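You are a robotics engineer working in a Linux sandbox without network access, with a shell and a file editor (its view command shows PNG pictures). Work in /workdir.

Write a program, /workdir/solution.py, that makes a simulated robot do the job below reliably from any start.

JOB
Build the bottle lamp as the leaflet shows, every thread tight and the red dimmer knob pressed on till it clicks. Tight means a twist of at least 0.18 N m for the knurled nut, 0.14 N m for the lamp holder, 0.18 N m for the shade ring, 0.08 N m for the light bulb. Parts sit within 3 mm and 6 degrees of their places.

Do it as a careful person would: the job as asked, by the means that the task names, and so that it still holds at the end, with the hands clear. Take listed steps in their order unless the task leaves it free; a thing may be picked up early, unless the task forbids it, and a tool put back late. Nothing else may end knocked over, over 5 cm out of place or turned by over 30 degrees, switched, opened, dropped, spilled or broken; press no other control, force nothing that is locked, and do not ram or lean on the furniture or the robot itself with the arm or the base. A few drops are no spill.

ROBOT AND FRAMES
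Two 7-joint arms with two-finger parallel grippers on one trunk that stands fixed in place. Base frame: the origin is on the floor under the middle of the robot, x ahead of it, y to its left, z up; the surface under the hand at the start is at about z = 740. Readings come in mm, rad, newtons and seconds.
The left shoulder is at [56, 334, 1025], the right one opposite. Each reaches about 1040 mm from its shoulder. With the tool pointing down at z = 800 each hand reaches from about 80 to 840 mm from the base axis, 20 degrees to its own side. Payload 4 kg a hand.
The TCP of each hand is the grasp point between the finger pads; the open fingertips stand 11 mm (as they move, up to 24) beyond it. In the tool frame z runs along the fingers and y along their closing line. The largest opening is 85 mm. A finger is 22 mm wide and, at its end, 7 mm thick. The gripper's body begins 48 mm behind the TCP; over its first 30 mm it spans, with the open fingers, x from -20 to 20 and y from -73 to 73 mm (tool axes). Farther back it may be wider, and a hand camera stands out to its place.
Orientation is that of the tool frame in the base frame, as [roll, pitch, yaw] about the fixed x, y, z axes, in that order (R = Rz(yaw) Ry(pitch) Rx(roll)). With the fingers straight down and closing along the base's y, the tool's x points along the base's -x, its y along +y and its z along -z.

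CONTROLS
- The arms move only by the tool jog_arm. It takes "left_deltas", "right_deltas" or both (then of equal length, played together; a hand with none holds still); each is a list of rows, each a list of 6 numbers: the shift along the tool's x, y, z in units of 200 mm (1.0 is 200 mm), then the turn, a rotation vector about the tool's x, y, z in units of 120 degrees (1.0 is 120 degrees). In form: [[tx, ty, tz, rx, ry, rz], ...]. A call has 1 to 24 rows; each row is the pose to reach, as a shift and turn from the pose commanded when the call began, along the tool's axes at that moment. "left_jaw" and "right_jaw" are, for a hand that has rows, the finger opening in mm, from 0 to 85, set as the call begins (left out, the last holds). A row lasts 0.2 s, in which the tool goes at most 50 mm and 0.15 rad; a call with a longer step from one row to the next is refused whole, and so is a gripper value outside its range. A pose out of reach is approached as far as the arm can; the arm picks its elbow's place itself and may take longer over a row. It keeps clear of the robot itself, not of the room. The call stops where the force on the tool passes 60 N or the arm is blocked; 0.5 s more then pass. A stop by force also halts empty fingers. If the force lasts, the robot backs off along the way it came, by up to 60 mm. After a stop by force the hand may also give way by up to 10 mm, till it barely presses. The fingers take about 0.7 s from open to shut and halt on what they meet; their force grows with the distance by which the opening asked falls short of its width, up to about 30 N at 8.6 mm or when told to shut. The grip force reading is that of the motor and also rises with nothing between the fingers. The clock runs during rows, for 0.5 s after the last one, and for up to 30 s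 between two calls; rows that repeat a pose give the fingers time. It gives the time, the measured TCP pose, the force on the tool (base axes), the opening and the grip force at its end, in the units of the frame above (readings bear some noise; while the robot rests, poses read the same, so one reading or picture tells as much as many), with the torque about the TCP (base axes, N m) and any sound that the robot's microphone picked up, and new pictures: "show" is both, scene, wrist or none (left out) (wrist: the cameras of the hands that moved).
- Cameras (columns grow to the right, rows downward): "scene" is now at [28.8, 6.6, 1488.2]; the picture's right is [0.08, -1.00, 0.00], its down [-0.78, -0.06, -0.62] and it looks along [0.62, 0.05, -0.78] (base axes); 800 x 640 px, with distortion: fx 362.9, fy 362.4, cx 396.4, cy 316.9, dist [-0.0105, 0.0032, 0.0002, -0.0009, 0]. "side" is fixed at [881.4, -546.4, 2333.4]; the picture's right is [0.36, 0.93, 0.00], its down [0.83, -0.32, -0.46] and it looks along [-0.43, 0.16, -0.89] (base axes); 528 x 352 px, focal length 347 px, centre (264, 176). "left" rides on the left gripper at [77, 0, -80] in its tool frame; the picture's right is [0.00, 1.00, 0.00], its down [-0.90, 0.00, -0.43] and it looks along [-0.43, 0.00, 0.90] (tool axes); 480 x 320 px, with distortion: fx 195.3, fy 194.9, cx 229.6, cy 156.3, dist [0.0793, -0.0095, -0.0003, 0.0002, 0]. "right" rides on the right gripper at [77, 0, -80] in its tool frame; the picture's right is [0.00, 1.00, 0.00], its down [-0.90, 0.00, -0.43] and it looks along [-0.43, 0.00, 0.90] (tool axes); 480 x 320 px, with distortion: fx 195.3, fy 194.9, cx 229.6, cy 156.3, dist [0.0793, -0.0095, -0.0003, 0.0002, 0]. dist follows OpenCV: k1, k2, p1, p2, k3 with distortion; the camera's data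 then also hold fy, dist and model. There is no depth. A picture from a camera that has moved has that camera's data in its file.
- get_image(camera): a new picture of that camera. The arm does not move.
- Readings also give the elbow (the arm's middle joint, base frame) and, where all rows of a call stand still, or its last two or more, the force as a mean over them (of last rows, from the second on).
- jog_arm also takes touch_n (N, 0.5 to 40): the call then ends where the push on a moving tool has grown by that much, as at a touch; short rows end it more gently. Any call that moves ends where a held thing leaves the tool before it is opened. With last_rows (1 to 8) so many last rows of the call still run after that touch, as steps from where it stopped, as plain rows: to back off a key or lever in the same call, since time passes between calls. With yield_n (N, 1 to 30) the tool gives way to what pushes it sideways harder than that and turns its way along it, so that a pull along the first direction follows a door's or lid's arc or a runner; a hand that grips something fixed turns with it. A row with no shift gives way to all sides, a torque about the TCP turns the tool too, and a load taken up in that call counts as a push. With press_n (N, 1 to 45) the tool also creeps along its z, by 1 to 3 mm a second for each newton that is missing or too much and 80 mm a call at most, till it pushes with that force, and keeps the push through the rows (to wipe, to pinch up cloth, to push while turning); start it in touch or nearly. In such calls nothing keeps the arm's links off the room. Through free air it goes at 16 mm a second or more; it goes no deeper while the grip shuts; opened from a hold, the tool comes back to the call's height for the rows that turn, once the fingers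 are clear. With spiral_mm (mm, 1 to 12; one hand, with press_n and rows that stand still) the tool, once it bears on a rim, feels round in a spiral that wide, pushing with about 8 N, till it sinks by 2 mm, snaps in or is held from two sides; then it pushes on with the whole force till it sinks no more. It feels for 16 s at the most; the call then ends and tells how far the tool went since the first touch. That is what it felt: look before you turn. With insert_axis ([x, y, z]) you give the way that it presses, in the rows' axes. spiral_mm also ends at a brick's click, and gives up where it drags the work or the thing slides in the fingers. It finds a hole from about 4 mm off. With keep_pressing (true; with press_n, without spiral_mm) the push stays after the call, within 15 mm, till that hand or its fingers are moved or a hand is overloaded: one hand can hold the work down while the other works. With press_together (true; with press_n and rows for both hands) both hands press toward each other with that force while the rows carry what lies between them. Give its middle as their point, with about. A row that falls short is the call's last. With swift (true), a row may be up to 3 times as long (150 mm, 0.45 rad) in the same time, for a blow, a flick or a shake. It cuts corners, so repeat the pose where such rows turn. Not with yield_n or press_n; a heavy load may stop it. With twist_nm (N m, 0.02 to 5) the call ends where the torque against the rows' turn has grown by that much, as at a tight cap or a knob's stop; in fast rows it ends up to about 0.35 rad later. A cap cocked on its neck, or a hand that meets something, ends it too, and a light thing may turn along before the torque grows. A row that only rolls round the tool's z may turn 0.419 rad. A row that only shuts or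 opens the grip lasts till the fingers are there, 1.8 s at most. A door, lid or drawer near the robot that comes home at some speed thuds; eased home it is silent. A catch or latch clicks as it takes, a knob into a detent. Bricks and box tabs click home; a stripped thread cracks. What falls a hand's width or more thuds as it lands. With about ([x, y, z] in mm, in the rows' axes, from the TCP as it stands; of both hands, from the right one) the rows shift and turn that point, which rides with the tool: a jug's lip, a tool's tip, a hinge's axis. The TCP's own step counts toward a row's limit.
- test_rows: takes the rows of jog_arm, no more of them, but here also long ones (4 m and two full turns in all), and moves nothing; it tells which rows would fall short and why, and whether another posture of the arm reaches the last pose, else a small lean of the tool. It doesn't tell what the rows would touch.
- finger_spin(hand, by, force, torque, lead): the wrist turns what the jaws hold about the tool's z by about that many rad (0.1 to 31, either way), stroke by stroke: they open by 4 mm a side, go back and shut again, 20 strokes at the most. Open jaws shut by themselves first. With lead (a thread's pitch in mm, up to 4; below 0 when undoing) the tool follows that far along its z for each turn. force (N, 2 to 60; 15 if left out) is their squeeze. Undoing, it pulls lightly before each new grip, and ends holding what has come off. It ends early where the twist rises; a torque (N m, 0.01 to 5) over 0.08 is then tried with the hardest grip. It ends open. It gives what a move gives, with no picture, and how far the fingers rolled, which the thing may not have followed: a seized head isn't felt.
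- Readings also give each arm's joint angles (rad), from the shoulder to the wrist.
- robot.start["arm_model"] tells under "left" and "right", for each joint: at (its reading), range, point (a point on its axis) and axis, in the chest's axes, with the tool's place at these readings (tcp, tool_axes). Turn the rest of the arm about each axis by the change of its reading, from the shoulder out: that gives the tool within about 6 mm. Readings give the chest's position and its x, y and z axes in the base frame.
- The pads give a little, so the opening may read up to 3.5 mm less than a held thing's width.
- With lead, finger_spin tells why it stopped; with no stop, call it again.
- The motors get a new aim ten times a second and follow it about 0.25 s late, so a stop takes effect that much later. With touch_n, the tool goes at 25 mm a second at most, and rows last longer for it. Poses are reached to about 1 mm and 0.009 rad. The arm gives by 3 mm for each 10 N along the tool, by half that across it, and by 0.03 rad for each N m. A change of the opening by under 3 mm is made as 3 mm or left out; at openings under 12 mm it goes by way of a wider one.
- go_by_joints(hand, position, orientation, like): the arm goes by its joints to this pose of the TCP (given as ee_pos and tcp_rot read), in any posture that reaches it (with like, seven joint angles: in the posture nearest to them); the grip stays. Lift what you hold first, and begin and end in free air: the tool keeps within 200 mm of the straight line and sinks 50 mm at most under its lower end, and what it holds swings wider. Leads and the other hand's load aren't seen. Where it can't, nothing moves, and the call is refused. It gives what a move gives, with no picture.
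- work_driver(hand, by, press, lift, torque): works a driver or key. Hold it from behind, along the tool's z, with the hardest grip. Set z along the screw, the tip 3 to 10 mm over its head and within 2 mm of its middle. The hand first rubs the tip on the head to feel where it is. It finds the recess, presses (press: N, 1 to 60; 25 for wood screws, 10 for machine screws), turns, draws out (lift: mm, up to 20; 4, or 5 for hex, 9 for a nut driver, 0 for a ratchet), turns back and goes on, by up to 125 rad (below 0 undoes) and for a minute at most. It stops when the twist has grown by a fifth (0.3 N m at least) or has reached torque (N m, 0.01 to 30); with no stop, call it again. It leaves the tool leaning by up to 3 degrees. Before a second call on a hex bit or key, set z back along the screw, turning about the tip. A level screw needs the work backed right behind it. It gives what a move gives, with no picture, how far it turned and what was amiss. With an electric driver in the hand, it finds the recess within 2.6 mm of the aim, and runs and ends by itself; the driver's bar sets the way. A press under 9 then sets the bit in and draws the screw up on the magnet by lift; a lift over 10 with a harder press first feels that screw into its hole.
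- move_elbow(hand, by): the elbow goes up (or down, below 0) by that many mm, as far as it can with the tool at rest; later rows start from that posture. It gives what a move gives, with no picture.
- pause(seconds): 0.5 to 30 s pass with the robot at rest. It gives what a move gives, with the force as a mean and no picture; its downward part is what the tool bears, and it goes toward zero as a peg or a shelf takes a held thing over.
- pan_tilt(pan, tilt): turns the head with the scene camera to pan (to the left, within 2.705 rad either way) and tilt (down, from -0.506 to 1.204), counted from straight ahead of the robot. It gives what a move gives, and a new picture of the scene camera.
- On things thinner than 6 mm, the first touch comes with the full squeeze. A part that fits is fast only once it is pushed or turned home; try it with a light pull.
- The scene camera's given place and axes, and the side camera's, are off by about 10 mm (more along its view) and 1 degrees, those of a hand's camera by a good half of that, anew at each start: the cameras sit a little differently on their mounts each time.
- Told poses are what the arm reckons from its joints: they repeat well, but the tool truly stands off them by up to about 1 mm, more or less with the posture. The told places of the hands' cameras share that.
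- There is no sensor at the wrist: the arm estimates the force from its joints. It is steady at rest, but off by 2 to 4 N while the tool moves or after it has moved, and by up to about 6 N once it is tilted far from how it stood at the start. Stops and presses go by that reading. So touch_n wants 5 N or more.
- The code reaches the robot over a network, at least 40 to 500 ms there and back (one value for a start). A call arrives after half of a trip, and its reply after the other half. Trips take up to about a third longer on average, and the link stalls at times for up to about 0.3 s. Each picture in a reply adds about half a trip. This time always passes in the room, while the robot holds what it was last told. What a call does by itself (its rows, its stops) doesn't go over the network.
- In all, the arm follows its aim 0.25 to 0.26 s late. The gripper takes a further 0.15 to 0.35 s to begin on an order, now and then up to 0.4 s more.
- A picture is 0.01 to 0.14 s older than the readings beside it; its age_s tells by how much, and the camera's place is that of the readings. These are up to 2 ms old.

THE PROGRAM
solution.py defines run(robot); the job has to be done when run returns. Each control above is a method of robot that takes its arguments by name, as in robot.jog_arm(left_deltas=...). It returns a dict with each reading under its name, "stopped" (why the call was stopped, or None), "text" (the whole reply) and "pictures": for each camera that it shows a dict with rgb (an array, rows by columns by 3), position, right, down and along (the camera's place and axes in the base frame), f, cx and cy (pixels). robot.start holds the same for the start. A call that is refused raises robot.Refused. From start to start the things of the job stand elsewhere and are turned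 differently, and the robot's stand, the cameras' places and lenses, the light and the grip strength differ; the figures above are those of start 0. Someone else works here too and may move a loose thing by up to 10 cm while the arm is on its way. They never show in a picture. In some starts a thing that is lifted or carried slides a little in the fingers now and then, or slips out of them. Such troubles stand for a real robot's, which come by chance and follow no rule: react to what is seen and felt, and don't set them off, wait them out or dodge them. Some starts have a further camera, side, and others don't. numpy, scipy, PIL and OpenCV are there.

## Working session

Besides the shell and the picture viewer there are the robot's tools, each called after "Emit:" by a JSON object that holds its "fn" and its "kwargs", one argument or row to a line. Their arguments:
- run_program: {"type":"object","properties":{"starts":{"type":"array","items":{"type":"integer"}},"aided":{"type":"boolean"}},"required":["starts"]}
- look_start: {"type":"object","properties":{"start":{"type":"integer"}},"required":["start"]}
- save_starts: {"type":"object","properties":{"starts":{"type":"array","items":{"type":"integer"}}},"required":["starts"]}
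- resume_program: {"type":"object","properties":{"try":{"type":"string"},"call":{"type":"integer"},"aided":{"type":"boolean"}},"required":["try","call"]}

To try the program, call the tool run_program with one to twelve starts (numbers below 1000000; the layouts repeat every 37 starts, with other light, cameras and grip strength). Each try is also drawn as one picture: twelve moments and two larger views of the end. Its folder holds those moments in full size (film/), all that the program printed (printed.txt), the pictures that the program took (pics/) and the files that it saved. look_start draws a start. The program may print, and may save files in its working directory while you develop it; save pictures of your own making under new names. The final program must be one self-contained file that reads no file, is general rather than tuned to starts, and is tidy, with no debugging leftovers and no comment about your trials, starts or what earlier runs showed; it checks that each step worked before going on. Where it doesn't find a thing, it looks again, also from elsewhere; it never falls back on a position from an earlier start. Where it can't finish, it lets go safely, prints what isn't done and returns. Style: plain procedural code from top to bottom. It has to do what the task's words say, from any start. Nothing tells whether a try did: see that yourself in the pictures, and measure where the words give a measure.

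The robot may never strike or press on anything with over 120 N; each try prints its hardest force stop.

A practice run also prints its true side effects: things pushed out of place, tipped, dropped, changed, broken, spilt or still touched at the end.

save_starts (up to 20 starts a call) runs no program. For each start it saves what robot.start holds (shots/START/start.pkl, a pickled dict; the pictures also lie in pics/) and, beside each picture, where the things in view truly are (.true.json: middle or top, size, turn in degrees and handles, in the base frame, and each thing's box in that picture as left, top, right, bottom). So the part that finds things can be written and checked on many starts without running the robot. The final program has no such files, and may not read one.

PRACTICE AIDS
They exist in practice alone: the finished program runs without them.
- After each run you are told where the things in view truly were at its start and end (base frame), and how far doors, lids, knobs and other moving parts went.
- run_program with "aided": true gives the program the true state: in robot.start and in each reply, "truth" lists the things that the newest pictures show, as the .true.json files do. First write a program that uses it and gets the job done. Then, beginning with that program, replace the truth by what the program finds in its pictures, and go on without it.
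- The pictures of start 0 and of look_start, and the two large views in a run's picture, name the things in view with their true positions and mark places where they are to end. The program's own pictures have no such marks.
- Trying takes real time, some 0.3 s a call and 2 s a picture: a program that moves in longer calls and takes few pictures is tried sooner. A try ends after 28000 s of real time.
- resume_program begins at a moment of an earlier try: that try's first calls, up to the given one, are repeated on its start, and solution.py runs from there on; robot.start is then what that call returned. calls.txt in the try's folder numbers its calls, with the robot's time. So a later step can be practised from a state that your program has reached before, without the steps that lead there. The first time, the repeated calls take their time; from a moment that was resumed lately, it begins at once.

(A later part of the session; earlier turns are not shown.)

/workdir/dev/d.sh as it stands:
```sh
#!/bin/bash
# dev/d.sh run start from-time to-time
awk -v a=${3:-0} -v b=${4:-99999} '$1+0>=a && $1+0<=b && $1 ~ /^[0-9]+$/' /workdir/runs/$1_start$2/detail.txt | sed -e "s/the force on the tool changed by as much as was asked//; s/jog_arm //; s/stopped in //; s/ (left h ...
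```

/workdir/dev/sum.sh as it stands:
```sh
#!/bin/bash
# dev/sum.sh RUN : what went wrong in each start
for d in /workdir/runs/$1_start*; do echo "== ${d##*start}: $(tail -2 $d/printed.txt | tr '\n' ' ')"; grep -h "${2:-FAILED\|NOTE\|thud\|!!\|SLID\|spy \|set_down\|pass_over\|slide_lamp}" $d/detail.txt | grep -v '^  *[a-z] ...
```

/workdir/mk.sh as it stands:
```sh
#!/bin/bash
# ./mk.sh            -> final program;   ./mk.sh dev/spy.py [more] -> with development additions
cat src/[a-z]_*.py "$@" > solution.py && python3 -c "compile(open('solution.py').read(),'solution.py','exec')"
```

View /workdir/tmp/o.png

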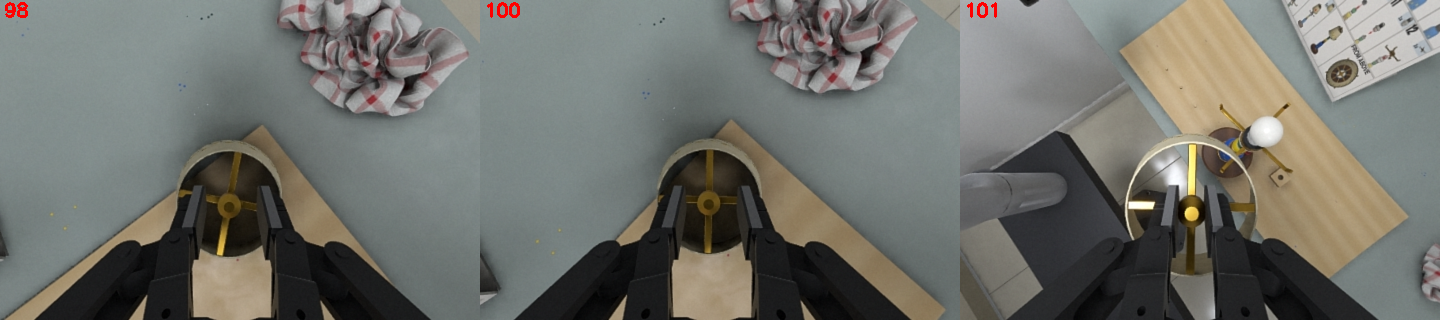

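```bash
cd /workdir && export OMP_NUM_THREADS=1 OPENBLAS_NUM_THREADS=1 && ./mk.sh dev/spy.py && python3 dev/smoke.py; df -h /workdir | tail -1
```

```text
0 robot time 0, cpu 32
smoke ok
/dev/vda        252G  5.5G   76G   7% /
```

Emit:
{"fn": "run_program", "kwargs": {
  "starts": [46,71,40,41,44,45,47,52,58,65,68,70],
  "aided": true
}}

```text
start 46: the program ran to its end; ended at 1361 s after 472 calls; force stops 0; side effects: none; picture: runs/032_start46/film.png
truly, at the start (base frame, mm): lamp foot middle [569.0, 125.0, 863.0], turned -171.0 degrees; brass foot cup middle [578.0, 467.0, 755.0], turned -88.0 degrees; drilled bottle middle [668.0, 333.0, 809.0], turned -13.0 degrees; twine collar middle [585.0, 397.0, 756.0], turned 110.0 degrees; brass neck cap middle [585.0, 341.0, 755.0], turned -90.0 degrees; yellow wooden bead middle [427.0, 369.0, 760.0], turned -127.0 degrees; white spacer middle [673.0, 456.0, 754.0], turned -53.0 degrees; green wooden bead middle [537.0, 539.0, 758.0], turned 8.0 degrees; shade carrier middle [453.0, -160.0, 755.0], turned -72.0 degrees; lamp shade middle [673.0, -202.0, 807.0], turned -66.0 degrees; knurled nut middle [411.0, 427.0, 754.0], turned 82.0 degrees; lamp holder middle [392.0, -42.0, 761.0], turned 41.0 degrees; shade ring middle [421.0, 212.0, 755.0], turned 178.0 degrees; light bulb middle [707.0, 154.0, 765.0], turned 114.0 degrees; dimmer knob middle [719.0, -16.0, 757.0], turned -7.0 degrees; painted t-shirt middle [740.0, 706.0, 772.0], its own corners (two of the hem, then the upper outer ends) [[661.0, 702.0, 741.0], [733.0, 710.0, 741.0], [789.0, 608.0, 741.0], [685.0, 783.0, 741.0]], the middle of its top edge [824.0, 684.0, 745.0], 21% lying open
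truly, at the end (base frame, mm): lamp foot middle [569.0, 124.0, 863.0], turned -171.0 degrees; brass foot cup middle [569.0, 123.0, 783.0], turned -114.0 degrees; drilled bottle middle [570.0, 124.0, 842.0], turned -18.0 degrees; twine collar middle [569.0, 123.0, 881.0], turned 91.0 degrees; brass neck cap middle [570.0, 124.0, 900.0], turned 39.0 degrees; yellow wooden bead middle [569.0, 124.0, 918.0], turned 8.0 degrees; white spacer middle [570.0, 124.0, 934.0], turned -119.0 degrees; shade carrier middle [569.0, 123.0, 999.0], turned 101.0 degrees; lamp shade middle [569.0, 125.0, 1053.0], turned -80.0 degrees; lamp holder middle [569.0, 124.0, 996.0], turned -49.0 degrees; light bulb middle [569.0, 124.0, 1037.0], turned 86.0 degrees; dimmer knob middle [561.0, 175.0, 785.0], turned -57.0 degrees
1321 shade: it is no longer where it was
1361 The lamp is built.
1361 robot time 1361, cpu 78

start 71: the program ran to its end; ended at 1349 s after 476 calls; force stops 0; side effects: none; picture: runs/032_start71/film.png
truly, at the start (base frame, mm): lamp foot middle [687.0, 40.0, 863.0], turned -85.0 degrees; brass foot cup middle [522.0, 202.0, 755.0], turned 85.0 degrees; drilled bottle middle [631.0, 183.0, 809.0], turned -173.0 degrees; twine collar middle [633.0, 315.0, 756.0], turned 103.0 degrees; brass neck cap middle [415.0, 169.0, 755.0], turned -107.0 degrees; yellow wooden bead middle [400.0, 377.0, 760.0], turned -29.0 degrees; white spacer middle [553.0, 378.0, 754.0], turned -113.0 degrees; green wooden bead middle [400.0, 284.0, 758.0], turned -123.0 degrees; shade carrier middle [457.0, -326.0, 755.0], turned 101.0 degrees; lamp shade middle [671.0, -376.0, 807.0], turned -155.0 degrees; knurled nut middle [467.0, 298.0, 754.0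], turned -46.0 degrees; lamp holder middle [448.0, -160.0, 768.0], turned -6.0 degrees; shade ring middle [395.0, -15.0, 753.0], turned 100.0 degrees; light bulb middle [672.0, -139.0, 765.0], turned 170.0 degrees; dimmer knob middle [486.0, -75.0, 757.0], turned 58.0 degrees; lamp project board middle [570.0, 33.0, 752.0], turned -90.0 degrees
truly, at the end (base frame, mm): lamp foot middle [521.0, 48.0, 863.0], turned -134.0 degrees; brass foot cup middle [521.0, 48.0, 783.0], turned 177.0 degrees; drilled bottle middle [521.0, 47.0, 842.0], turned 174.0 degrees; twine collar middle [521.0, 47.0, 881.0], turned 89.0 degrees; brass neck cap middle [521.0, 47.0, 900.0], turned -119.0 degrees; yellow wooden bead middle [520.0, 48.0, 918.0], turned -71.0 degrees; white spacer middle [521.0, 48.0, 934.0], turned -96.0 degrees; green wooden bead middle [521.0, 47.0, 948.0], turned 36.0 degrees; shade carrier middle [522.0, 48.0, 999.0], turned 46.0 degrees; lamp shade middle [522.0, 48.0, 1053.0], turned -131.0 degrees; knurled nut middle [521.0, 48.0, 962.0], turned 177.0 degrees; lamp holder middle [521.0, 48.0, 996.0], turned -78.0 degrees; shade ring middle [521.0, 48.0, 1007.0], turned -70.0 degrees; light bulb middle [521.0, 48.0, 1037.0], turned -86.0 degrees; dimmer knob middle [484.0, 84.0, 785.0], turned 89.0 degrees
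1349 The lamp is built.
1349 robot time 1349, cpu 76

start 40: the program ran to its end; ended at 1364 s after 474 calls; force stops 0; side effects: none; picture: runs/032_start40/film.png
truly, at the start (base frame, mm): lamp foot middle [519.0, 106.0, 863.0], turned -4.0 degrees; brass foot cup middle [431.0, 254.0, 755.0], turned -59.0 degrees; drilled bottle middle [572.0, 232.0, 809.0], turned -90.0 degrees; twine collar middle [534.0, 324.0, 756.0], turned 89.0 degrees; brass neck cap middle [316.0, 268.0, 755.0], turned -3.0 degrees; yellow wooden bead middle [360.0, 384.0, 760.0], turned -162.0 degrees; white spacer middle [559.0, 406.0, 754.0], turned 12.0 degrees; green wooden bead middle [411.0, 465.0, 758.0], turned 138.0 degrees; shade carrier middle [351.0, -295.0, 755.0], turned -128.0 degrees; lamp shade middle [616.0, -213.0, 807.0], turned -8.0 degrees; knurled nut middle [532.0, 485.0, 754.0], turned -85.0 degrees; lamp holder middle [362.0, -114.0, 768.0], turned 160.0 degrees; shade ring middle [646.0, -7.0, 754.0], turned -74.0 degrees; light bulb middle [398.0, -32.0, 765.0], turned 69.0 degrees; dimmer knob middle [635.0, 75.0, 757.0], turned -135.0 degrees; lamp project board middle [472.0, 72.0, 752.0], turned -90.0 degrees
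truly, at the end (base frame, mm): lamp foot middle [519.0, 106.0, 863.0], turned -4.0 degrees; brass foot cup middle [520.0, 107.0, 783.0], turned 10.0 degrees; drilled bottle middle [519.0, 106.0, 842.0], turned 70.0 degrees; twine collar middle [519.0, 106.0, 881.0], turned -140.0 degrees; brass neck cap middle [519.0, 107.0, 900.0], turned -8.0 degrees; yellow wooden bead middle [519.0, 107.0, 918.0], turned -58.0 degrees; shade carrier middle [519.0, 106.0, 999.0], turned 81.0 degrees; lamp shade middle [520.0, 106.0, 1053.0], turned -5.0 degrees; lamp holder middle [519.0, 106.0, 996.0], turned 93.0 degrees; light bulb middle [519.0, 106.0, 1037.0], turned -93.0 degrees; dimmer knob middle [515.0, 54.0, 785.0], turned -79.0 degrees; checked tea towel middle [661.0, -511.0, 761.0], its own corners [[789.0, -499.0, 742.0], [668.0, -439.0, 742.0], [607.0, -571.0, 741.0], [648.0, -572.0, 742.0]], 17% lying open; painted t-shirt middle [640.0, 657.0, 772.0], its own corners (two of the hem, then the upper outer ends) [[561.0, 652.0, 741.0], [633.0, 661.0, 741.0], [689.0, 558.0, 741.0], [585.0, 733.0, 741.0]], the middle of its top edge [724.0, 634.0, 745.0], 21% lying open
1364 The lamp is built.
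1364 robot time 1364, cpu 67

start 41: the program ran to its end; ended at 1359 s after 497 calls; force stops 0; side effects: none; picture: runs/032_start41/film.png
truly, at the start (base frame, mm): lamp foot middle [630.0, -23.0, 863.0], turned 134.0 degrees; brass foot cup middle [581.0, 146.0, 755.0], turned -77.0 degrees; drilled bottle middle [672.0, 132.0, 809.0], turned -90.0 degrees; twine collar middle [432.0, 234.0, 756.0], turned 82.0 degrees; brass neck cap middle [564.0, 370.0, 755.0], turned 11.0 degrees; yellow wooden bead middle [415.0, 178.0, 760.0], turned -130.0 degrees; white spacer middle [579.0, 226.0, 754.0], turned -59.0 degrees; green wooden bead middle [465.0, 336.0, 758.0], turned -85.0 degrees; shade carrier middle [497.0, -434.0, 755.0], turned -17.0 degrees; lamp shade middle [715.0, -408.0, 806.0], turned -170.0 degrees; knurled nut middle [656.0, 287.0, 754.0], turned -71.0 degrees; lamp holder middle [440.0, -106.0, 768.0], turned 72.0 degrees; shade ring middle [396.0, -239.0, 753.0], turned 118.0 degrees; light bulb middle [683.0, -218.0, 765.0], turned -172.0 degrees; dimmer knob middle [578.0, -191.0, 757.0], turned -40.0 degrees; lamp project board middle [572.0, -28.0, 752.0], turned -90.0 degrees
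truly, at the end (base frame, mm): lamp foot middle [537.0, 13.0, 863.0], turned 126.0 degrees; brass foot cup middle [537.0, 13.0, 783.0], turned -99.0 degrees; drilled bottle middle [537.0, 13.0, 842.0], turned -82.0 degrees; twine collar middle [538.0, 14.0, 881.0], turned 62.0 degrees; brass neck cap middle [537.0, 14.0, 900.0], turned 11.0 degrees; yellow wooden bead middle [536.0, 14.0, 918.0], turned -140.0 degrees; white spacer middle [536.0, 14.0, 934.0], turned -38.0 degrees; green wooden bead middle [536.0, 13.0, 948.0], turned 35.0 degrees; shade carrier middle [537.0, 13.0, 999.0], turned 120.0 degrees; lamp shade middle [536.0, 12.0, 1053.0], turned -144.0 degrees; knurled nut middle [537.0, 13.0, 962.0], turned -113.0 degrees; lamp holder middle [537.0, 13.0, 996.0], turned -79.0 degrees; shade ring middle [537.0, 13.0, 1007.0], turned 22.0 degrees; light bulb middle [537.0, 13.0, 1037.0], turned -78.0 degrees; dimmer knob middle [579.0, 44.0, 785.0], turned -63.0 degrees
310 cap: it is no longer where it was
1359 The lamp is built.
1359 robot time 1359, cpu 74

start 44: the program ran to its end; ended at 1323 s after 478 calls; force stops 0; side effects: none; picture: runs/032_start44/film.png
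truly, at the start (base frame, mm): lamp foot middle [497.0, 76.0, 863.0], turned -122.0 degrees; brass foot cup middle [559.0, 351.0, 755.0], turned -91.0 degrees; drilled bottle middle [662.0, 310.0, 809.0], turned 46.0 degrees; twine collar middle [659.0, 435.0, 756.0], turned 87.0 degrees; brass neck cap middle [472.0, 349.0, 755.0], turned -58.0 degrees; yellow wooden bead middle [546.0, 441.0, 760.0], turned 79.0 degrees; white spacer middle [529.0, 213.0, 754.0], turned 3.0 degrees; green wooden bead middle [451.0, 209.0, 758.0], turned 157.0 degrees; shade carrier middle [486.0, -282.0, 755.0], turned 126.0 degrees; lamp shade middle [699.0, -279.0, 807.0], turned 45.0 degrees; knurled nut middle [410.0, 333.0, 754.0], turned -12.0 degrees; lamp holder middle [443.0, -87.0, 768.0], turned 8.0 degrees; shade ring middle [747.0, -135.0, 754.0], turned 129.0 degrees; light bulb middle [542.0, -76.0, 783.0], turned -89.0 degrees; dimmer knob middle [604.0, -52.0, 757.0], turned 91.0 degrees; lamp project board middle [569.0, 75.0, 752.0], turned -89.0 degrees
truly, at the end (base frame, mm): lamp foot middle [498.0, 76.0, 863.0], turned -122.0 degrees; brass foot cup middle [497.0, 76.0, 783.0], turned -91.0 degrees; drilled bottle middle [498.0, 76.0, 842.0], turned 31.0 degrees; twine collar middle [499.0, 77.0, 881.0], turned -138.0 degrees; brass neck cap middle [498.0, 76.0, 900.0], turned 78.0 degrees; yellow wooden bead middle [498.0, 76.0, 918.0], turned 49.0 degrees; shade carrier middle [498.0, 76.0, 999.0], turned 58.0 degrees; lamp shade middle [499.0, 76.0, 1053.0], turned 150.0 degrees; lamp holder middle [498.0, 76.0, 996.0], turned -72.0 degrees; shade ring middle [498.0, 76.0, 1007.0], turned 173.0 degrees; light bulb middle [498.0, 76.0, 1037.0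], turned -172.0 degrees; dimmer knob middle [453.0, 103.0, 785.0], turned 102.0 degrees
1323 The lamp is built.
1323 robot time 1323, cpu 68

start 45: the program ran to its end; ended at 1268 s after 462 calls; force stops 0; side effects: none; picture: runs/032_start45/film.png
truly, at the start (base frame, mm): lamp foot middle [562.0, -13.0, 863.0], turned -83.0 degrees; brass foot cup middle [402.0, 315.0, 755.0], turned 151.0 degrees; drilled bottle middle [579.0, 317.0, 809.0], turned -44.0 degrees; twine collar middle [620.0, 236.0, 756.0], turned 95.0 degrees; brass neck cap middle [459.0, 164.0, 755.0], turned -42.0 degrees; yellow wooden bead middle [476.0, 316.0, 760.0], turned -108.0 degrees; white spacer middle [458.0, 103.0, 754.0], turned -95.0 degrees; green wooden bead middle [511.0, 143.0, 758.0], turned -176.0 degrees; shade carrier middle [417.0, -384.0, 755.0], turned -177.0 degrees; lamp shade middle [641.0, -407.0, 807.0], turned -123.0 degrees; knurled nut middle [404.0, 120.0, 754.0], turned 67.0 degrees; lamp holder middle [409.0, -110.0, 768.0], turned 38.0 degrees; shade ring middle [403.0, -192.0, 755.0], turned -152.0 degrees; light bulb middle [676.0, -38.0, 765.0], turned 107.0 degrees; dimmer knob middle [643.0, -263.0, 757.0], turned -128.0 degrees; lamp project board middle [522.0, -78.0, 752.0], turned -90.0 degrees
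truly, at the end (base frame, mm): lamp foot middle [562.0, -13.0, 863.0], turned -83.0 degrees; brass foot cup middle [562.0, -12.0, 783.0], turned -128.0 degrees; drilled bottle middle [562.0, -13.0, 842.0], turned 112.0 degrees; twine collar middle [562.0, -13.0, 881.0], turned 113.0 degrees; brass neck cap middle [562.0, -13.0, 900.0], turned 159.0 degrees; yellow wooden bead middle [563.0, -13.0, 918.0], turned 48.0 degrees; white spacer middle [562.0, -13.0, 934.0], turned -60.0 degrees; green wooden bead middle [562.0, -13.0, 948.0], turned -171.0 degrees; shade carrier middle [562.0, -13.0, 999.0], turned 93.0 degrees; lamp shade middle [562.0, -13.0, 1053.0], turned -173.0 degrees; knurled nut middle [562.0, -13.0, 962.0], turned -65.0 degrees; lamp holder middle [562.0, -13.0, 996.0], turned -87.0 degrees; shade ring middle [562.0, -13.0, 1007.0], turned 130.0 degrees; light bulb middle [562.0, -13.0, 1037.0], turned 175.0 degrees; dimmer knob middle [510.0, -19.0, 785.0], turned 42.0 degrees; painted t-shirt middle [690.0, 507.0, 772.0], its own corners (two of the hem, then the upper outer ends) [[611.0, 502.0, 741.0], [683.0, 511.0, 741.0], [739.0, 408.0, 741.0], [635.0, 583.0, 741.0]], the middle of its top edge [774.0, 484.0, 745.0], 21% lying open
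1268 The lamp is built.
1268 robot time 1268, cpu 67

start 47: the program ran to its end; ended at 1378 s after 453 calls; force stops 0; side effects: none; picture: runs/032_start47/film.png
truly, at the start (base frame, mm): lamp foot middle [442.0, -28.0, 863.0], turned -90.0 degrees; brass foot cup middle [376.0, 383.0, 755.0], turned -137.0 degrees; drilled bottle middle [390.0, 116.0, 809.0], turned -12.0 degrees; twine collar middle [509.0, 160.0, 756.0], turned -19.0 degrees; brass neck cap middle [463.0, 247.0, 755.0], turned -178.0 degrees; yellow wooden bead middle [257.0, 248.0, 760.0], turned -56.0 degrees; white spacer middle [278.0, 185.0, 754.0], turned -66.0 degrees; green wooden bead middle [259.0, 122.0, 758.0], turned 107.0 degrees; shade carrier middle [288.0, -409.0, 755.0], turned -90.0 degrees; lamp shade middle [464.0, -361.0, 807.0], turned 107.0 degrees; knurled nut middle [398.0, 288.0, 754.0], turned -94.0 degrees; lamp holder middle [314.0, -93.0, 768.0], turned -71.0 degrees; shade ring middle [598.0, -85.0, 753.0], turned 157.0 degrees; light bulb middle [451.0, -168.0, 765.0], turned 118.0 degrees; dimmer knob middle [394.0, -143.0, 757.0], turned -179.0 degrees; lamp project board middle [422.0, -28.0, 752.0], turned -90.0 degrees
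truly, at the end (base frame, mm): lamp foot middle [442.0, -28.0, 863.0], turned -90.0 degrees; brass foot cup middle [442.0, -27.0, 783.0], turned -167.0 degrees; drilled bottle middle [442.0, -28.0, 842.0], turned 2.0 degrees; twine collar middle [442.0, -29.0, 881.0], turned -21.0 degrees; brass neck cap middle [442.0, -28.0, 900.0], turned 153.0 degrees; yellow wooden bead middle [442.0, -28.0, 918.0], turned -58.0 degrees; shade carrier middle [442.0, -27.0, 999.0], turned -94.0 degrees; lamp shade middle [442.0, -29.0, 1053.0], turned -92.0 degrees; lamp holder middle [442.0, -28.0, 996.0], turned -84.0 degrees; light bulb middle [442.0, -28.0, 1037.0], turned -110.0 degrees; dimmer knob middle [390.0, -28.0, 785.0], turned -150.0 degrees; painted t-shirt middle [590.0, 557.0, 772.0], its own corners (two of the hem, then the upper outer ends) [[511.0, 552.0, 741.0], [583.0, 561.0, 741.0], [639.0, 458.0, 741.0], [535.0, 633.0, 741.0]], the middle of its top edge [674.0, 534.0, 745.0], 21% lying open; checked tea towel middle [611.0, -611.0, 761.0], its own corners [[739.0, -599.0, 742.0], [618.0, -539.0, 742.0], [557.0, -671.0, 741.0], [598.0, -672.0, 742.0]], 17% lying open
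1378 The lamp is built.
1378 robot time 1378, cpu 70

start 52: the program ran to its end; ended at 1406 s after 504 calls; force stops 0; side effects: none; picture: runs/032_start52/film.png
truly, at the start (base frame, mm): lamp foot middle [599.0, 136.0, 863.0], turned -30.0 degrees; brass foot cup middle [558.0, 530.0, 755.0], turned -114.0 degrees; drilled bottle middle [722.0, 484.0, 809.0], turned 167.0 degrees; twine collar middle [711.0, 289.0, 756.0], turned 30.0 degrees; brass neck cap middle [663.0, 348.0, 755.0], turned 104.0 degrees; yellow wooden bead middle [483.0, 379.0, 760.0], turned -73.0 degrees; white spacer middle [531.0, 437.0, 754.0], turned 123.0 degrees; green wooden bead middle [597.0, 460.0, 758.0], turned -45.0 degrees; shade carrier middle [535.0, -271.0, 755.0], turned -73.0 degrees; lamp shade middle [721.0, -292.0, 807.0], turned -167.0 degrees; knurled nut middle [658.0, 487.0, 754.0], turned 77.0 degrees; lamp holder middle [494.0, -94.0, 768.0], turned 132.0 degrees; shade ring middle [732.0, -114.0, 755.0], turned -1.0 degrees; light bulb middle [797.0, -64.0, 763.0], turned 49.0 degrees; dimmer knob middle [562.0, -5.0, 757.0], turned -161.0 degrees; lamp project board middle [622.0, 122.0, 752.0], turned -90.0 degrees
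truly, at the end (base frame, mm): lamp foot middle [600.0, 140.0, 863.0], turned -29.0 degrees; brass foot cup middle [601.0, 140.0, 783.0], turned -129.0 degrees; drilled bottle middle [601.0, 140.0, 842.0], turned -73.0 degrees; twine collar middle [600.0, 141.0, 881.0], turned -2.0 degrees; brass neck cap middle [601.0, 140.0, 900.0], turned 56.0 degrees; yellow wooden bead middle [600.0, 141.0, 918.0], turned 67.0 degrees; shade carrier middle [601.0, 140.0, 999.0], turned -121.0 degrees; lamp shade middle [602.0, 139.0, 1053.0], turned -30.0 degrees; lamp holder middle [600.0, 140.0, 996.0], turned 39.0 degrees; light bulb middle [600.0, 140.0, 1037.0], turned -109.0 degrees; dimmer knob middle [575.0, 95.0, 785.0], turned 170.0 degrees
1406 The lamp is built.
1406 robot time 1406, cpu 79

start 58: the program ran to its end; ended at 1348 s after 474 calls; force stops 0; side effects: none; picture: runs/032_start58/film.png
truly, at the start (base frame, mm): lamp foot middle [633.0, -42.0, 863.0], turned 162.0 degrees; brass foot cup middle [635.0, 161.0, 755.0], turned 178.0 degrees; drilled bottle middle [663.0, 339.0, 809.0], turned 147.0 degrees; twine collar middle [528.0, 310.0, 756.0], turned -123.0 degrees; brass neck cap middle [491.0, 241.0, 755.0], turned -124.0 degrees; yellow wooden bead middle [567.0, 180.0, 760.0], turned -22.0 degrees; white spacer middle [565.0, 227.0, 754.0], turned -104.0 degrees; green wooden bead middle [501.0, 190.0, 758.0], turned 6.0 degrees; shade carrier middle [493.0, -352.0, 755.0], turned -122.0 degrees; lamp shade middle [689.0, -431.0, 807.0], turned -38.0 degrees; knurled nut middle [466.0, 330.0, 754.0], turned 78.0 degrees; lamp holder middle [682.0, -270.0, 768.0], turned -27.0 degrees; shade ring middle [496.0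, -66.0, 755.0], turned -97.0 degrees; light bulb middle [682.0, -169.0, 765.0], turned -25.0 degrees; dimmer knob middle [777.0, -65.0, 757.0], turned -113.0 degrees; lamp project board middle [622.0, -28.0, 752.0], turned -90.0 degrees
truly, at the end (base frame, mm): lamp foot middle [553.0, 36.0, 863.0], turned 143.0 degrees; brass foot cup middle [553.0, 36.0, 783.0], turned -160.0 degrees; drilled bottle middle [554.0, 36.0, 842.0], turned 140.0 degrees; twine collar middle [554.0, 36.0, 881.0], turned 51.0 degrees; brass neck cap middle [553.0, 36.0, 900.0], turned -132.0 degrees; yellow wooden bead middle [553.0, 36.0, 918.0], turned -42.0 degrees; white spacer middle [553.0, 36.0, 934.0], turned -68.0 degrees; green wooden bead middle [552.0, 36.0, 948.0], turned 26.0 degrees; shade carrier middle [554.0, 36.0, 999.0], turned 35.0 degrees; lamp shade middle [554.0, 37.0, 1053.0], turned -38.0 degrees; knurled nut middle [553.0, 36.0, 962.0], turned -91.0 degrees; lamp holder middle [553.0, 36.0, 996.0], turned -82.0 degrees; shade ring middle [553.0, 36.0, 1007.0], turned -117.0 degrees; light bulb middle [553.0, 36.0, 1037.0], turned -111.0 degrees; dimmer knob middle [584.0, 77.0, 785.0], turned 180.0 degrees
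444 nut: it is no longer where it was
1348 The lamp is built.
1348 robot time 1348, cpu 73

start 65: the program ran to its end; ended at 1421 s after 525 calls; force stops 0; side effects: none; picture: runs/032_start65/film.png
truly, at the start (base frame, mm): lamp foot middle [598.0, -57.0, 863.0], turned 95.0 degrees; brass foot cup middle [526.0, 85.0, 755.0], turned -90.0 degrees; drilled bottle middle [618.0, 181.0, 809.0], turned 137.0 degrees; twine collar middle [575.0, 322.0, 756.0], turned -33.0 degrees; brass neck cap middle [387.0, 107.0, 755.0], turned 173.0 degrees; yellow wooden bead middle [513.0, 334.0, 760.0], turned 5.0 degrees; white spacer middle [365.0, 255.0, 754.0], turned -1.0 degrees; green wooden bead middle [401.0, 317.0, 758.0], turned 0.0 degrees; shade carrier middle [447.0, -414.0, 755.0], turned -80.0 degrees; lamp shade middle [604.0, -429.0, 807.0], turned -7.0 degrees; knurled nut middle [611.0, 81.0, 754.0], turned 1.0 degrees; lamp holder middle [340.0, -247.0, 765.0], turned -171.0 degrees; shade ring middle [368.0, -129.0, 755.0], turned 176.0 degrees; light bulb middle [689.0, -248.0, 763.0], turned -21.0 degrees; dimmer knob middle [584.0, -203.0, 757.0], turned 116.0 degrees; lamp project board middle [525.0, -75.0, 752.0], turned -90.0 degrees
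truly, at the end (base frame, mm): lamp foot middle [598.0, -58.0, 863.0], turned 95.0 degrees; brass foot cup middle [599.0, -57.0, 783.0], turned 1.0 degrees; drilled bottle middle [598.0, -58.0, 842.0], turned -39.0 degrees; twine collar middle [599.0, -59.0, 881.0], turned 126.0 degrees; brass neck cap middle [598.0, -57.0, 900.0], turned 118.0 degrees; yellow wooden bead middle [598.0, -58.0, 918.0], turned 156.0 degrees; white spacer middle [599.0, -57.0, 934.0], turned -12.0 degrees; shade carrier middle [599.0, -58.0, 999.0], turned -177.0 degrees; lamp shade middle [599.0, -59.0, 1053.0], turned -87.0 degrees; knurled nut middle [598.0, -58.0, 962.0], turned -122.0 degrees; lamp holder middle [598.0, -58.0, 996.0], turned 60.0 degrees; shade ring middle [598.0, -58.0, 1007.0], turned -124.0 degrees; light bulb middle [598.0, -58.0, 1037.0], turned -93.0 degrees; dimmer knob middle [650.0, -53.0, 785.0], turned -57.0 degrees; painted t-shirt middle [690.0, 507.0, 772.0], its own corners (two of the hem, then the upper outer ends) [[611.0, 502.0, 741.0], [683.0, 511.0, 741.0], [739.0, 408.0, 741.0], [635.0, 583.0, 741.0]], the middle of its top edge [774.0, 484.0, 745.0], 21% lying open
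1405 shade: it does not sit right on the lamp
1420 The lamp is built.
1420 robot time 1420, cpu 79

start 68: the program ran to its end; ended at 1351 s after 507 calls; force stops 0; side effects: none; picture: runs/032_start68/film.png
truly, at the start (base frame, mm): lamp foot middle [667.0, 25.0, 863.0], turned -110.0 degrees; brass foot cup middle [626.0, 173.0, 755.0], turned -75.0 degrees; drilled bottle middle [410.0, 203.0, 809.0], turned 91.0 degrees; twine collar middle [480.0, 244.0, 756.0], turned -82.0 degrees; brass neck cap middle [537.0, 436.0, 755.0], turned -100.0 degrees; yellow wooden bead middle [433.0, 384.0, 760.0], turned -158.0 degrees; white spacer middle [493.0, 311.0, 754.0], turned -7.0 degrees; green wooden bead middle [490.0, 381.0, 758.0], turned -173.0 degrees; shade carrier middle [449.0, -367.0, 755.0], turned 157.0 degrees; lamp shade middle [644.0, -355.0, 807.0], turned 175.0 degrees; knurled nut middle [502.0, 175.0, 754.0], turned 131.0 degrees; lamp holder middle [436.0, -148.0, 768.0], turned -62.0 degrees; shade ring middle [404.0, 39.0, 755.0], turned -156.0 degrees; light bulb middle [633.0, -157.0, 765.0], turned 135.0 degrees; dimmer knob middle [739.0, -130.0, 757.0], turned -179.0 degrees; lamp project board middle [572.0, 22.0, 752.0], turned -90.0 degrees
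truly, at the end (base frame, mm): lamp foot middle [552.0, 28.0, 863.0], turned -101.0 degrees; brass foot cup middle [552.0, 29.0, 783.0], turned -100.0 degrees; drilled bottle middle [552.0, 28.0, 842.0], turned 96.0 degrees; twine collar middle [552.0, 28.0, 881.0], turned 67.0 degrees; brass neck cap middle [552.0, 28.0, 900.0], turned -139.0 degrees; yellow wooden bead middle [552.0, 29.0, 918.0], turned -59.0 degrees; white spacer middle [551.0, 28.0, 934.0], turned -118.0 degrees; green wooden bead middle [551.0, 28.0, 948.0], turned -39.0 degrees; shade carrier middle [552.0, 28.0, 999.0], turned -12.0 degrees; lamp shade middle [552.0, 28.0, 1053.0], turned 80.0 degrees; knurled nut middle [552.0, 28.0, 962.0], turned -139.0 degrees; lamp holder middle [552.0, 28.0, 996.0], turned -87.0 degrees; shade ring middle [552.0, 28.0, 1007.0], turned 40.0 degrees; light bulb middle [552.0, 28.0, 1037.0], turned -100.0 degrees; dimmer knob middle [501.0, 38.0, 785.0], turned 168.0 degrees
1351 The lamp is built.
1351 robot time 1351, cpu 69

start 70: the program ran to its end; ended at 1335 s after 479 calls; force stops 0; side effects: none; picture: runs/032_start70/film.png
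truly, at the start (base frame, mm): lamp foot middle [675.0, 85.0, 863.0], turned 156.0 degrees; brass foot cup middle [462.0, 466.0, 755.0], turned 65.0 degrees; drilled bottle middle [663.0, 337.0, 809.0], turned 42.0 degrees; twine collar middle [654.0, 443.0, 756.0], turned -115.0 degrees; brass neck cap middle [564.0, 357.0, 755.0], turned -64.0 degrees; yellow wooden bead middle [515.0, 243.0, 760.0], turned -90.0 degrees; white spacer middle [474.0, 341.0, 754.0], turned -124.0 degrees; green wooden bead middle [430.0, 357.0, 758.0], turned 176.0 degrees; shade carrier middle [512.0, -314.0, 755.0], turned -43.0 degrees; lamp shade middle [720.0, -324.0, 805.0], turned 80.0 degrees; knurled nut middle [552.0, 441.0, 754.0], turned 176.0 degrees; lamp holder middle [410.0, -167.0, 768.0], turned 63.0 degrees; shade ring middle [397.0, 74.0, 753.0], turned -131.0 degrees; light bulb middle [495.0, -27.0, 765.0], turned 59.0 degrees; dimmer knob middle [698.0, -43.0, 757.0], turned 16.0 degrees; lamp project board middle [572.0, 72.0, 752.0], turned -90.0 degrees
truly, at the end (base frame, mm): lamp foot middle [562.0, 113.0, 863.0], turned 13.0 degrees; brass foot cup middle [561.0, 113.0, 783.0], turned 48.0 degrees; drilled bottle middle [562.0, 113.0, 842.0], turned 55.0 degrees; twine collar middle [562.0, 113.0, 881.0], turned -3.0 degrees; brass neck cap middle [562.0, 112.0, 900.0], turned -97.0 degrees; yellow wooden bead middle [562.0, 113.0, 918.0], turned -44.0 degrees; shade carrier middle [563.0, 113.0, 999.0], turned -170.0 degrees; lamp shade middle [562.0, 113.0, 1053.0], turned -168.0 degrees; lamp holder middle [562.0, 113.0, 996.0], turned -100.0 degrees; light bulb middle [562.0, 113.0, 1037.0], turned 96.0 degrees; dimmer knob middle [574.0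, 62.0, 785.0], turned 29.0 degrees
1335 The lamp is built.
1335 robot time 1335, cpu 69
```

```bash
cd /workdir && dev/sum.sh 032 "FAILED\|NOTE\|thud\|!!\|SLID\|spy \|set_down\|pass_over\|slide_lamp" 10; echo; dev/d.sh 032 65 1375 1425; echo; dev/d.sh 032 52 1365 1410
```

```text
== 40: 1364 The lamp is built. 1364 robot time 1364, cpu 67 
 157 see_on_lamp rise 0.0 knob err [-1.3 2.4 0. ] tilt 0(0) !! true [777.0, 793.0] 
 402 see_hold yellow bead moved [-0.6 -0. -1.1] 7.7 deg err [0.8 0.6 2.9] tilt 8(1) !! | prior err [0.8 0.5 1.7] tilt 0(1)
== 41: 1359 The lamp is built. 1359 robot time 1359, cpu 74 
 87 inspect foot score 0.65 err [-0.2 5.4 0.5] tilt 0(0) !! 
 125 set_down right 
 161 see_lamp err [ 2.2 -1.1 0.5] tilt 0(0) !! 
 172 see_lamp err [1.9 2.8 0.5] tilt 0(0) !! 
 190 see_lamp err [1.7 4.2 0.5] tilt 0(0) !! 
 190 see_on_lamp rise 0.0 knob err [0.8 3.8 0. ] tilt 0(0) !! true [777.0, 793.0] 
 234 inspect bottle score 0.64 err [ 0.2 -2.7 0. ] tilt 0(0) !! 
 266 see_lamp err [-1.1 -2.6 0.5] tilt 0(0) !! 
 266 see_on_lamp rise 1.1 bottle err [-1.1 -2.6 -0.5] tilt 0(0) !! true [782.0, 902.0] 
 300 see_on_lamp rise -1.4 collar err [-1.6 -2.6 -0.8] tilt 0(1) !! true [873.0, 889.0] 
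== 44: 1323 The lamp is built. 1323 robot time 1323, cpu 68 
 79 inspect foot score 0.79 err [-1.4 -1.8 0.5] tilt 0(0) !! 
 754 see_lamp err [-1.9 1.2 0.5] tilt 0(0) !! 
 763 see_lamp err [-1.8 1.5 0.5] tilt 0(0) !! 
 763 see_on_lamp rise 4.1 holder err [-1.8 1.5 -0.9] tilt 0(0) !! true [975.0, 1027.0] 
 929 see_on_lamp rise -0.3 carrier err [-1.8 1.3 -0.4] tilt 0(0) !! true [992.0, 1005.0] 
 1152 see_lamp err [-1.6 2.7 0.5] tilt 0(0) !! 
 1152 see_on_lamp rise 8.9 bulb err [-1.6 2.7 -0.5] tilt 0(0) !! true [1011.0, 1080.0] 
== 45: 1268 The lamp is built. 1268 robot time 1268, cpu 67 
== 46: 1361 The lamp is built. 1361 robot time 1361, cpu 78 
 113 set_down right 
 204 see_lamp err [ 0.7 -3.3 0.5] tilt 0(0) !! 
 952 see_lamp err [0.1 2.5 0.5] tilt 0(0) !! 
 952 see_on_lamp rise -0.2 carrier err [ 0.1 3.5 -0.4] tilt 0(0) !! true [992.0, 1005.0] 
 1146 inspect bulb score 0.78 err [1.4 1. 3. ] tilt 81(72) !! 
 1321 FAILED shade: it is no longer where it was ['fetch', 'pick']
 1354 see_on_lamp rise 0.0 shade err [ 1.5 -2.1 0. ] tilt 0(0) !! true [995.0, 1111.0] 
== 47: 1378 The lamp is built. 1378 robot time 1378, cpu 70 
 191 see_lamp err [1.4 1.9 0.5] tilt 0(0) !! 
 230 see_lamp err [1.6 1.5 0.5] tilt 0(0) !! 
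 498 see_lamp err [-0.6 2.7 0.5] tilt 0(0) !! 
 1358 see_hold shade moved [ 3.9 -0.1 -0.3] 3.8 deg err [0.4 0.8 1.9] tilt 4(4) | prior err [-1.3 -2.3 0.3] tilt 0(4) SLID
== 52: 1406 The lamp is built. 1406 robot time 1406, cpu 79 
 138 see_on_lamp rise 0.0 knob err [-0.4 2.3 -1. ] tilt 0(0) !! true [779.0, 794.0] 
 149 see_lamp err [-1.5 -2. 0.5] tilt 0(0) !! 
 965 see_lamp err [-1. 2.3 0.5] tilt 0(0) !! 
 988 see_hold ring moved [-0.4 -0.1 -0.3] 0.0 deg err [-0.2 0.8 2.8] tilt 0(0) !! | prior err [0.1 1.3 2.7] tilt 0(0) SLID
 1146 inspect bulb score 0.88 err [1.1 1.3 2.5] tilt 104(97) !! 
 1160 track True bulb score 0.76 err [2.2 1. 0.5] tilt 96(97) !! 
 1183 set_down right 
 1184 inspect bulb score 0.65 err [-0.2 0.9 -1.2] tilt 71(79) !! 
 1193 track True bulb score 0.68 err [ 0. 1. -1.2] tilt 71(79) !! 
 1206 see_hold bulb moved [-0.3 -0.5 -0.4] 2.7 deg err [0.7 0.5 1.8] tilt 3(8) !! | prior err [0.3 0.9 1.4] tilt 0(8) SLID
== 58: 1348 The lamp is built. 1348 robot time 1348, cpu 73 
 111 set_down left 
 113 inspect foot score 0.78 err [-1.6 -2.4 0.5] tilt 0(0) !! 
 171 see_lamp err [ 3. -0.6 0.5] tilt 0(0) !! 
 171 see_on_lamp rise 0.0 knob err [ 3. -1. 0.] tilt 0(0) !! true [777.0, 793.0] 
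 387 see_lamp err [1.5 1.8 0.5] tilt 0(0) !! 
 444 track False nut score 0.59 err [-34.1 44.4 0.5] tilt 0(0) !! 
 444 FAILED nut: it is no longer where it was ['fetch', 'pick']
 482 see_hold nut moved [-0.7 -0. -0. ] 5.4 deg err [ 0.1 0.5 -0.3] tilt 6(0) !! | prior err [ 0.4 -0.1 -0.1] tilt 0(0)
== 65: 1420 The lamp is built. 1420 robot time 1420, cpu 79 
 114 set_down left 
 345 see_hold collar moved [-2.8 -0. 0.7] 3.2 deg err [ 0.5 1.1 -3.3] tilt 3(1) !! | prior err [ 0.2 -0.9 -1.4] tilt 1(1)
 1214 see_hold bulb moved [-0.6 1.5 -0.5] 5.8 deg err [0. 0. 0.1] tilt 6(8) | prior err [ 1.4 -0.4 -0.6] tilt 0(8) SLID
 1405 FAILED shade: it does not sit right on the lamp ['fit_part']
== 68: 1351 The lamp is built. 1351 robot time 1351, cpu 69 
 102 set_down right 
 985 see_hold ring moved [-1.9 -0. -2.8] 3.4 deg err [-0.9 0.7 -1.8] tilt 3(1) | prior err [ 0.4 -1.2 -4.3] tilt 0(1) SLID
== 70: 1335 The lamp is built. 1335 robot time 1335, cpu 69 
 118 set_down left 
 171 see_lamp err [ 0.6 -2.3 0.5] tilt 0(0) !! 
== 71: 1349 The lamp is built. 1349 robot time 1349, cpu 76 
 114 set_down left 
 158 see_lamp err [-0.3 2.4 0.5] tilt 0(0) !! 
 206 see_hold cup moved [-2.2 0. 3.8] 0.8 deg err [-0. 0.4 0.2] tilt 1(1) | prior err [ 0.3 -1. 4.4] tilt 0(1) SLID
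 288 see_hold collar moved [-1.8 -0.1 -1.3] 0.5 deg err [-0.3 0.1 -1.8] tilt 1(2) | prior err [-1.8 -1.5 -2. ] tilt 0(2) SLID

 1376 look #76 r [ 605. -430. 900.] [104. 30. -0.] 
 1376 track True shade score 0.31 err [0.1 0.1 0. ] tilt 0(0) 
 1382 grip True w 18.0 
 1390 look #77 r [ 530. 52. 1206.] [26. 30. 0.] 
 1390 see_hold shade moved [-0.1 0.2 -0.1] 0.0 deg err [-0.5 0.3 0.7] tilt 0(0) | prior err [-0.5 0.5 0.7] tilt 0(0)
 1390 see_lamp err [1.2 0.3 0.5] tilt 0(0) 
 1398 lower_part True underside 995.5 
 1402 look #78 r [ 553. -76. 1240.] [20. 30. -0.] 
 1402 see_lamp err [2. 0.8 0.5] tilt 0(0) 
 1402 see_on_lamp rise None shade score 0.21 err [ 0.8 -0.2 0. ] tilt 0(0) true [995.0, 1111.0] 
 1405 look #79 r [ 591. -106. 1241.] [80. 30. -0.] 
 1405 see_lamp err [0.9 1.8 0.5] tilt 0(0) 
 1405 see_on_lamp rise None shade score 0.29 err [0.2 0.4 0. ] tilt 0(0) true [995.0, 1111.0] 
 1405 FAILED shade: it does not sit right on the lamp ['fit_part']
 1414 look #80 l [ 573. -15. 1239.] [-60. 30. -0.] 
 1414 see_lamp err [0.1 0.6 0.5] tilt 0(0) 
 1414 see_on_lamp rise 0.0 shade err [0. 1.2 0. ] tilt 0(0) true [995.0, 1111.0] 
 1414 STEP hands

 1373 look #76 r [ 717. -282. 900.] [-67. 40. 0.] 
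 1373 track True shade score 0.35 err [ 0.2 -0.1 0. ] tilt 0(0) 
 1379 grip True w 17.6 
 1386 look #77 r [ 483. 64. 1205.] [69. 40. 0.] 
 1386 see_hold shade moved [-0.2 -0.2 -0.1] 0.0 deg err [ 0.4 0.5 -0.8] tilt 0(1) | prior err [ 0.7 0.7 -0.8] tilt 0(1)
 1386 see_lamp err [0.7 0.9 0.5] tilt 0(0) 
 1396 lower_part True underside 994.7 
 1400 look #78 r [ 562. 108. 1240.] [40. 30. 0.] 
 1400 see_lamp err [2.1 0.5 0.5] tilt 0(0) 
 1400 see_on_lamp rise 0.0 shade err [-0.3 1. 0. ] tilt 0(0) true [995.0, 1111.0] 
 1400 STEP hands
```

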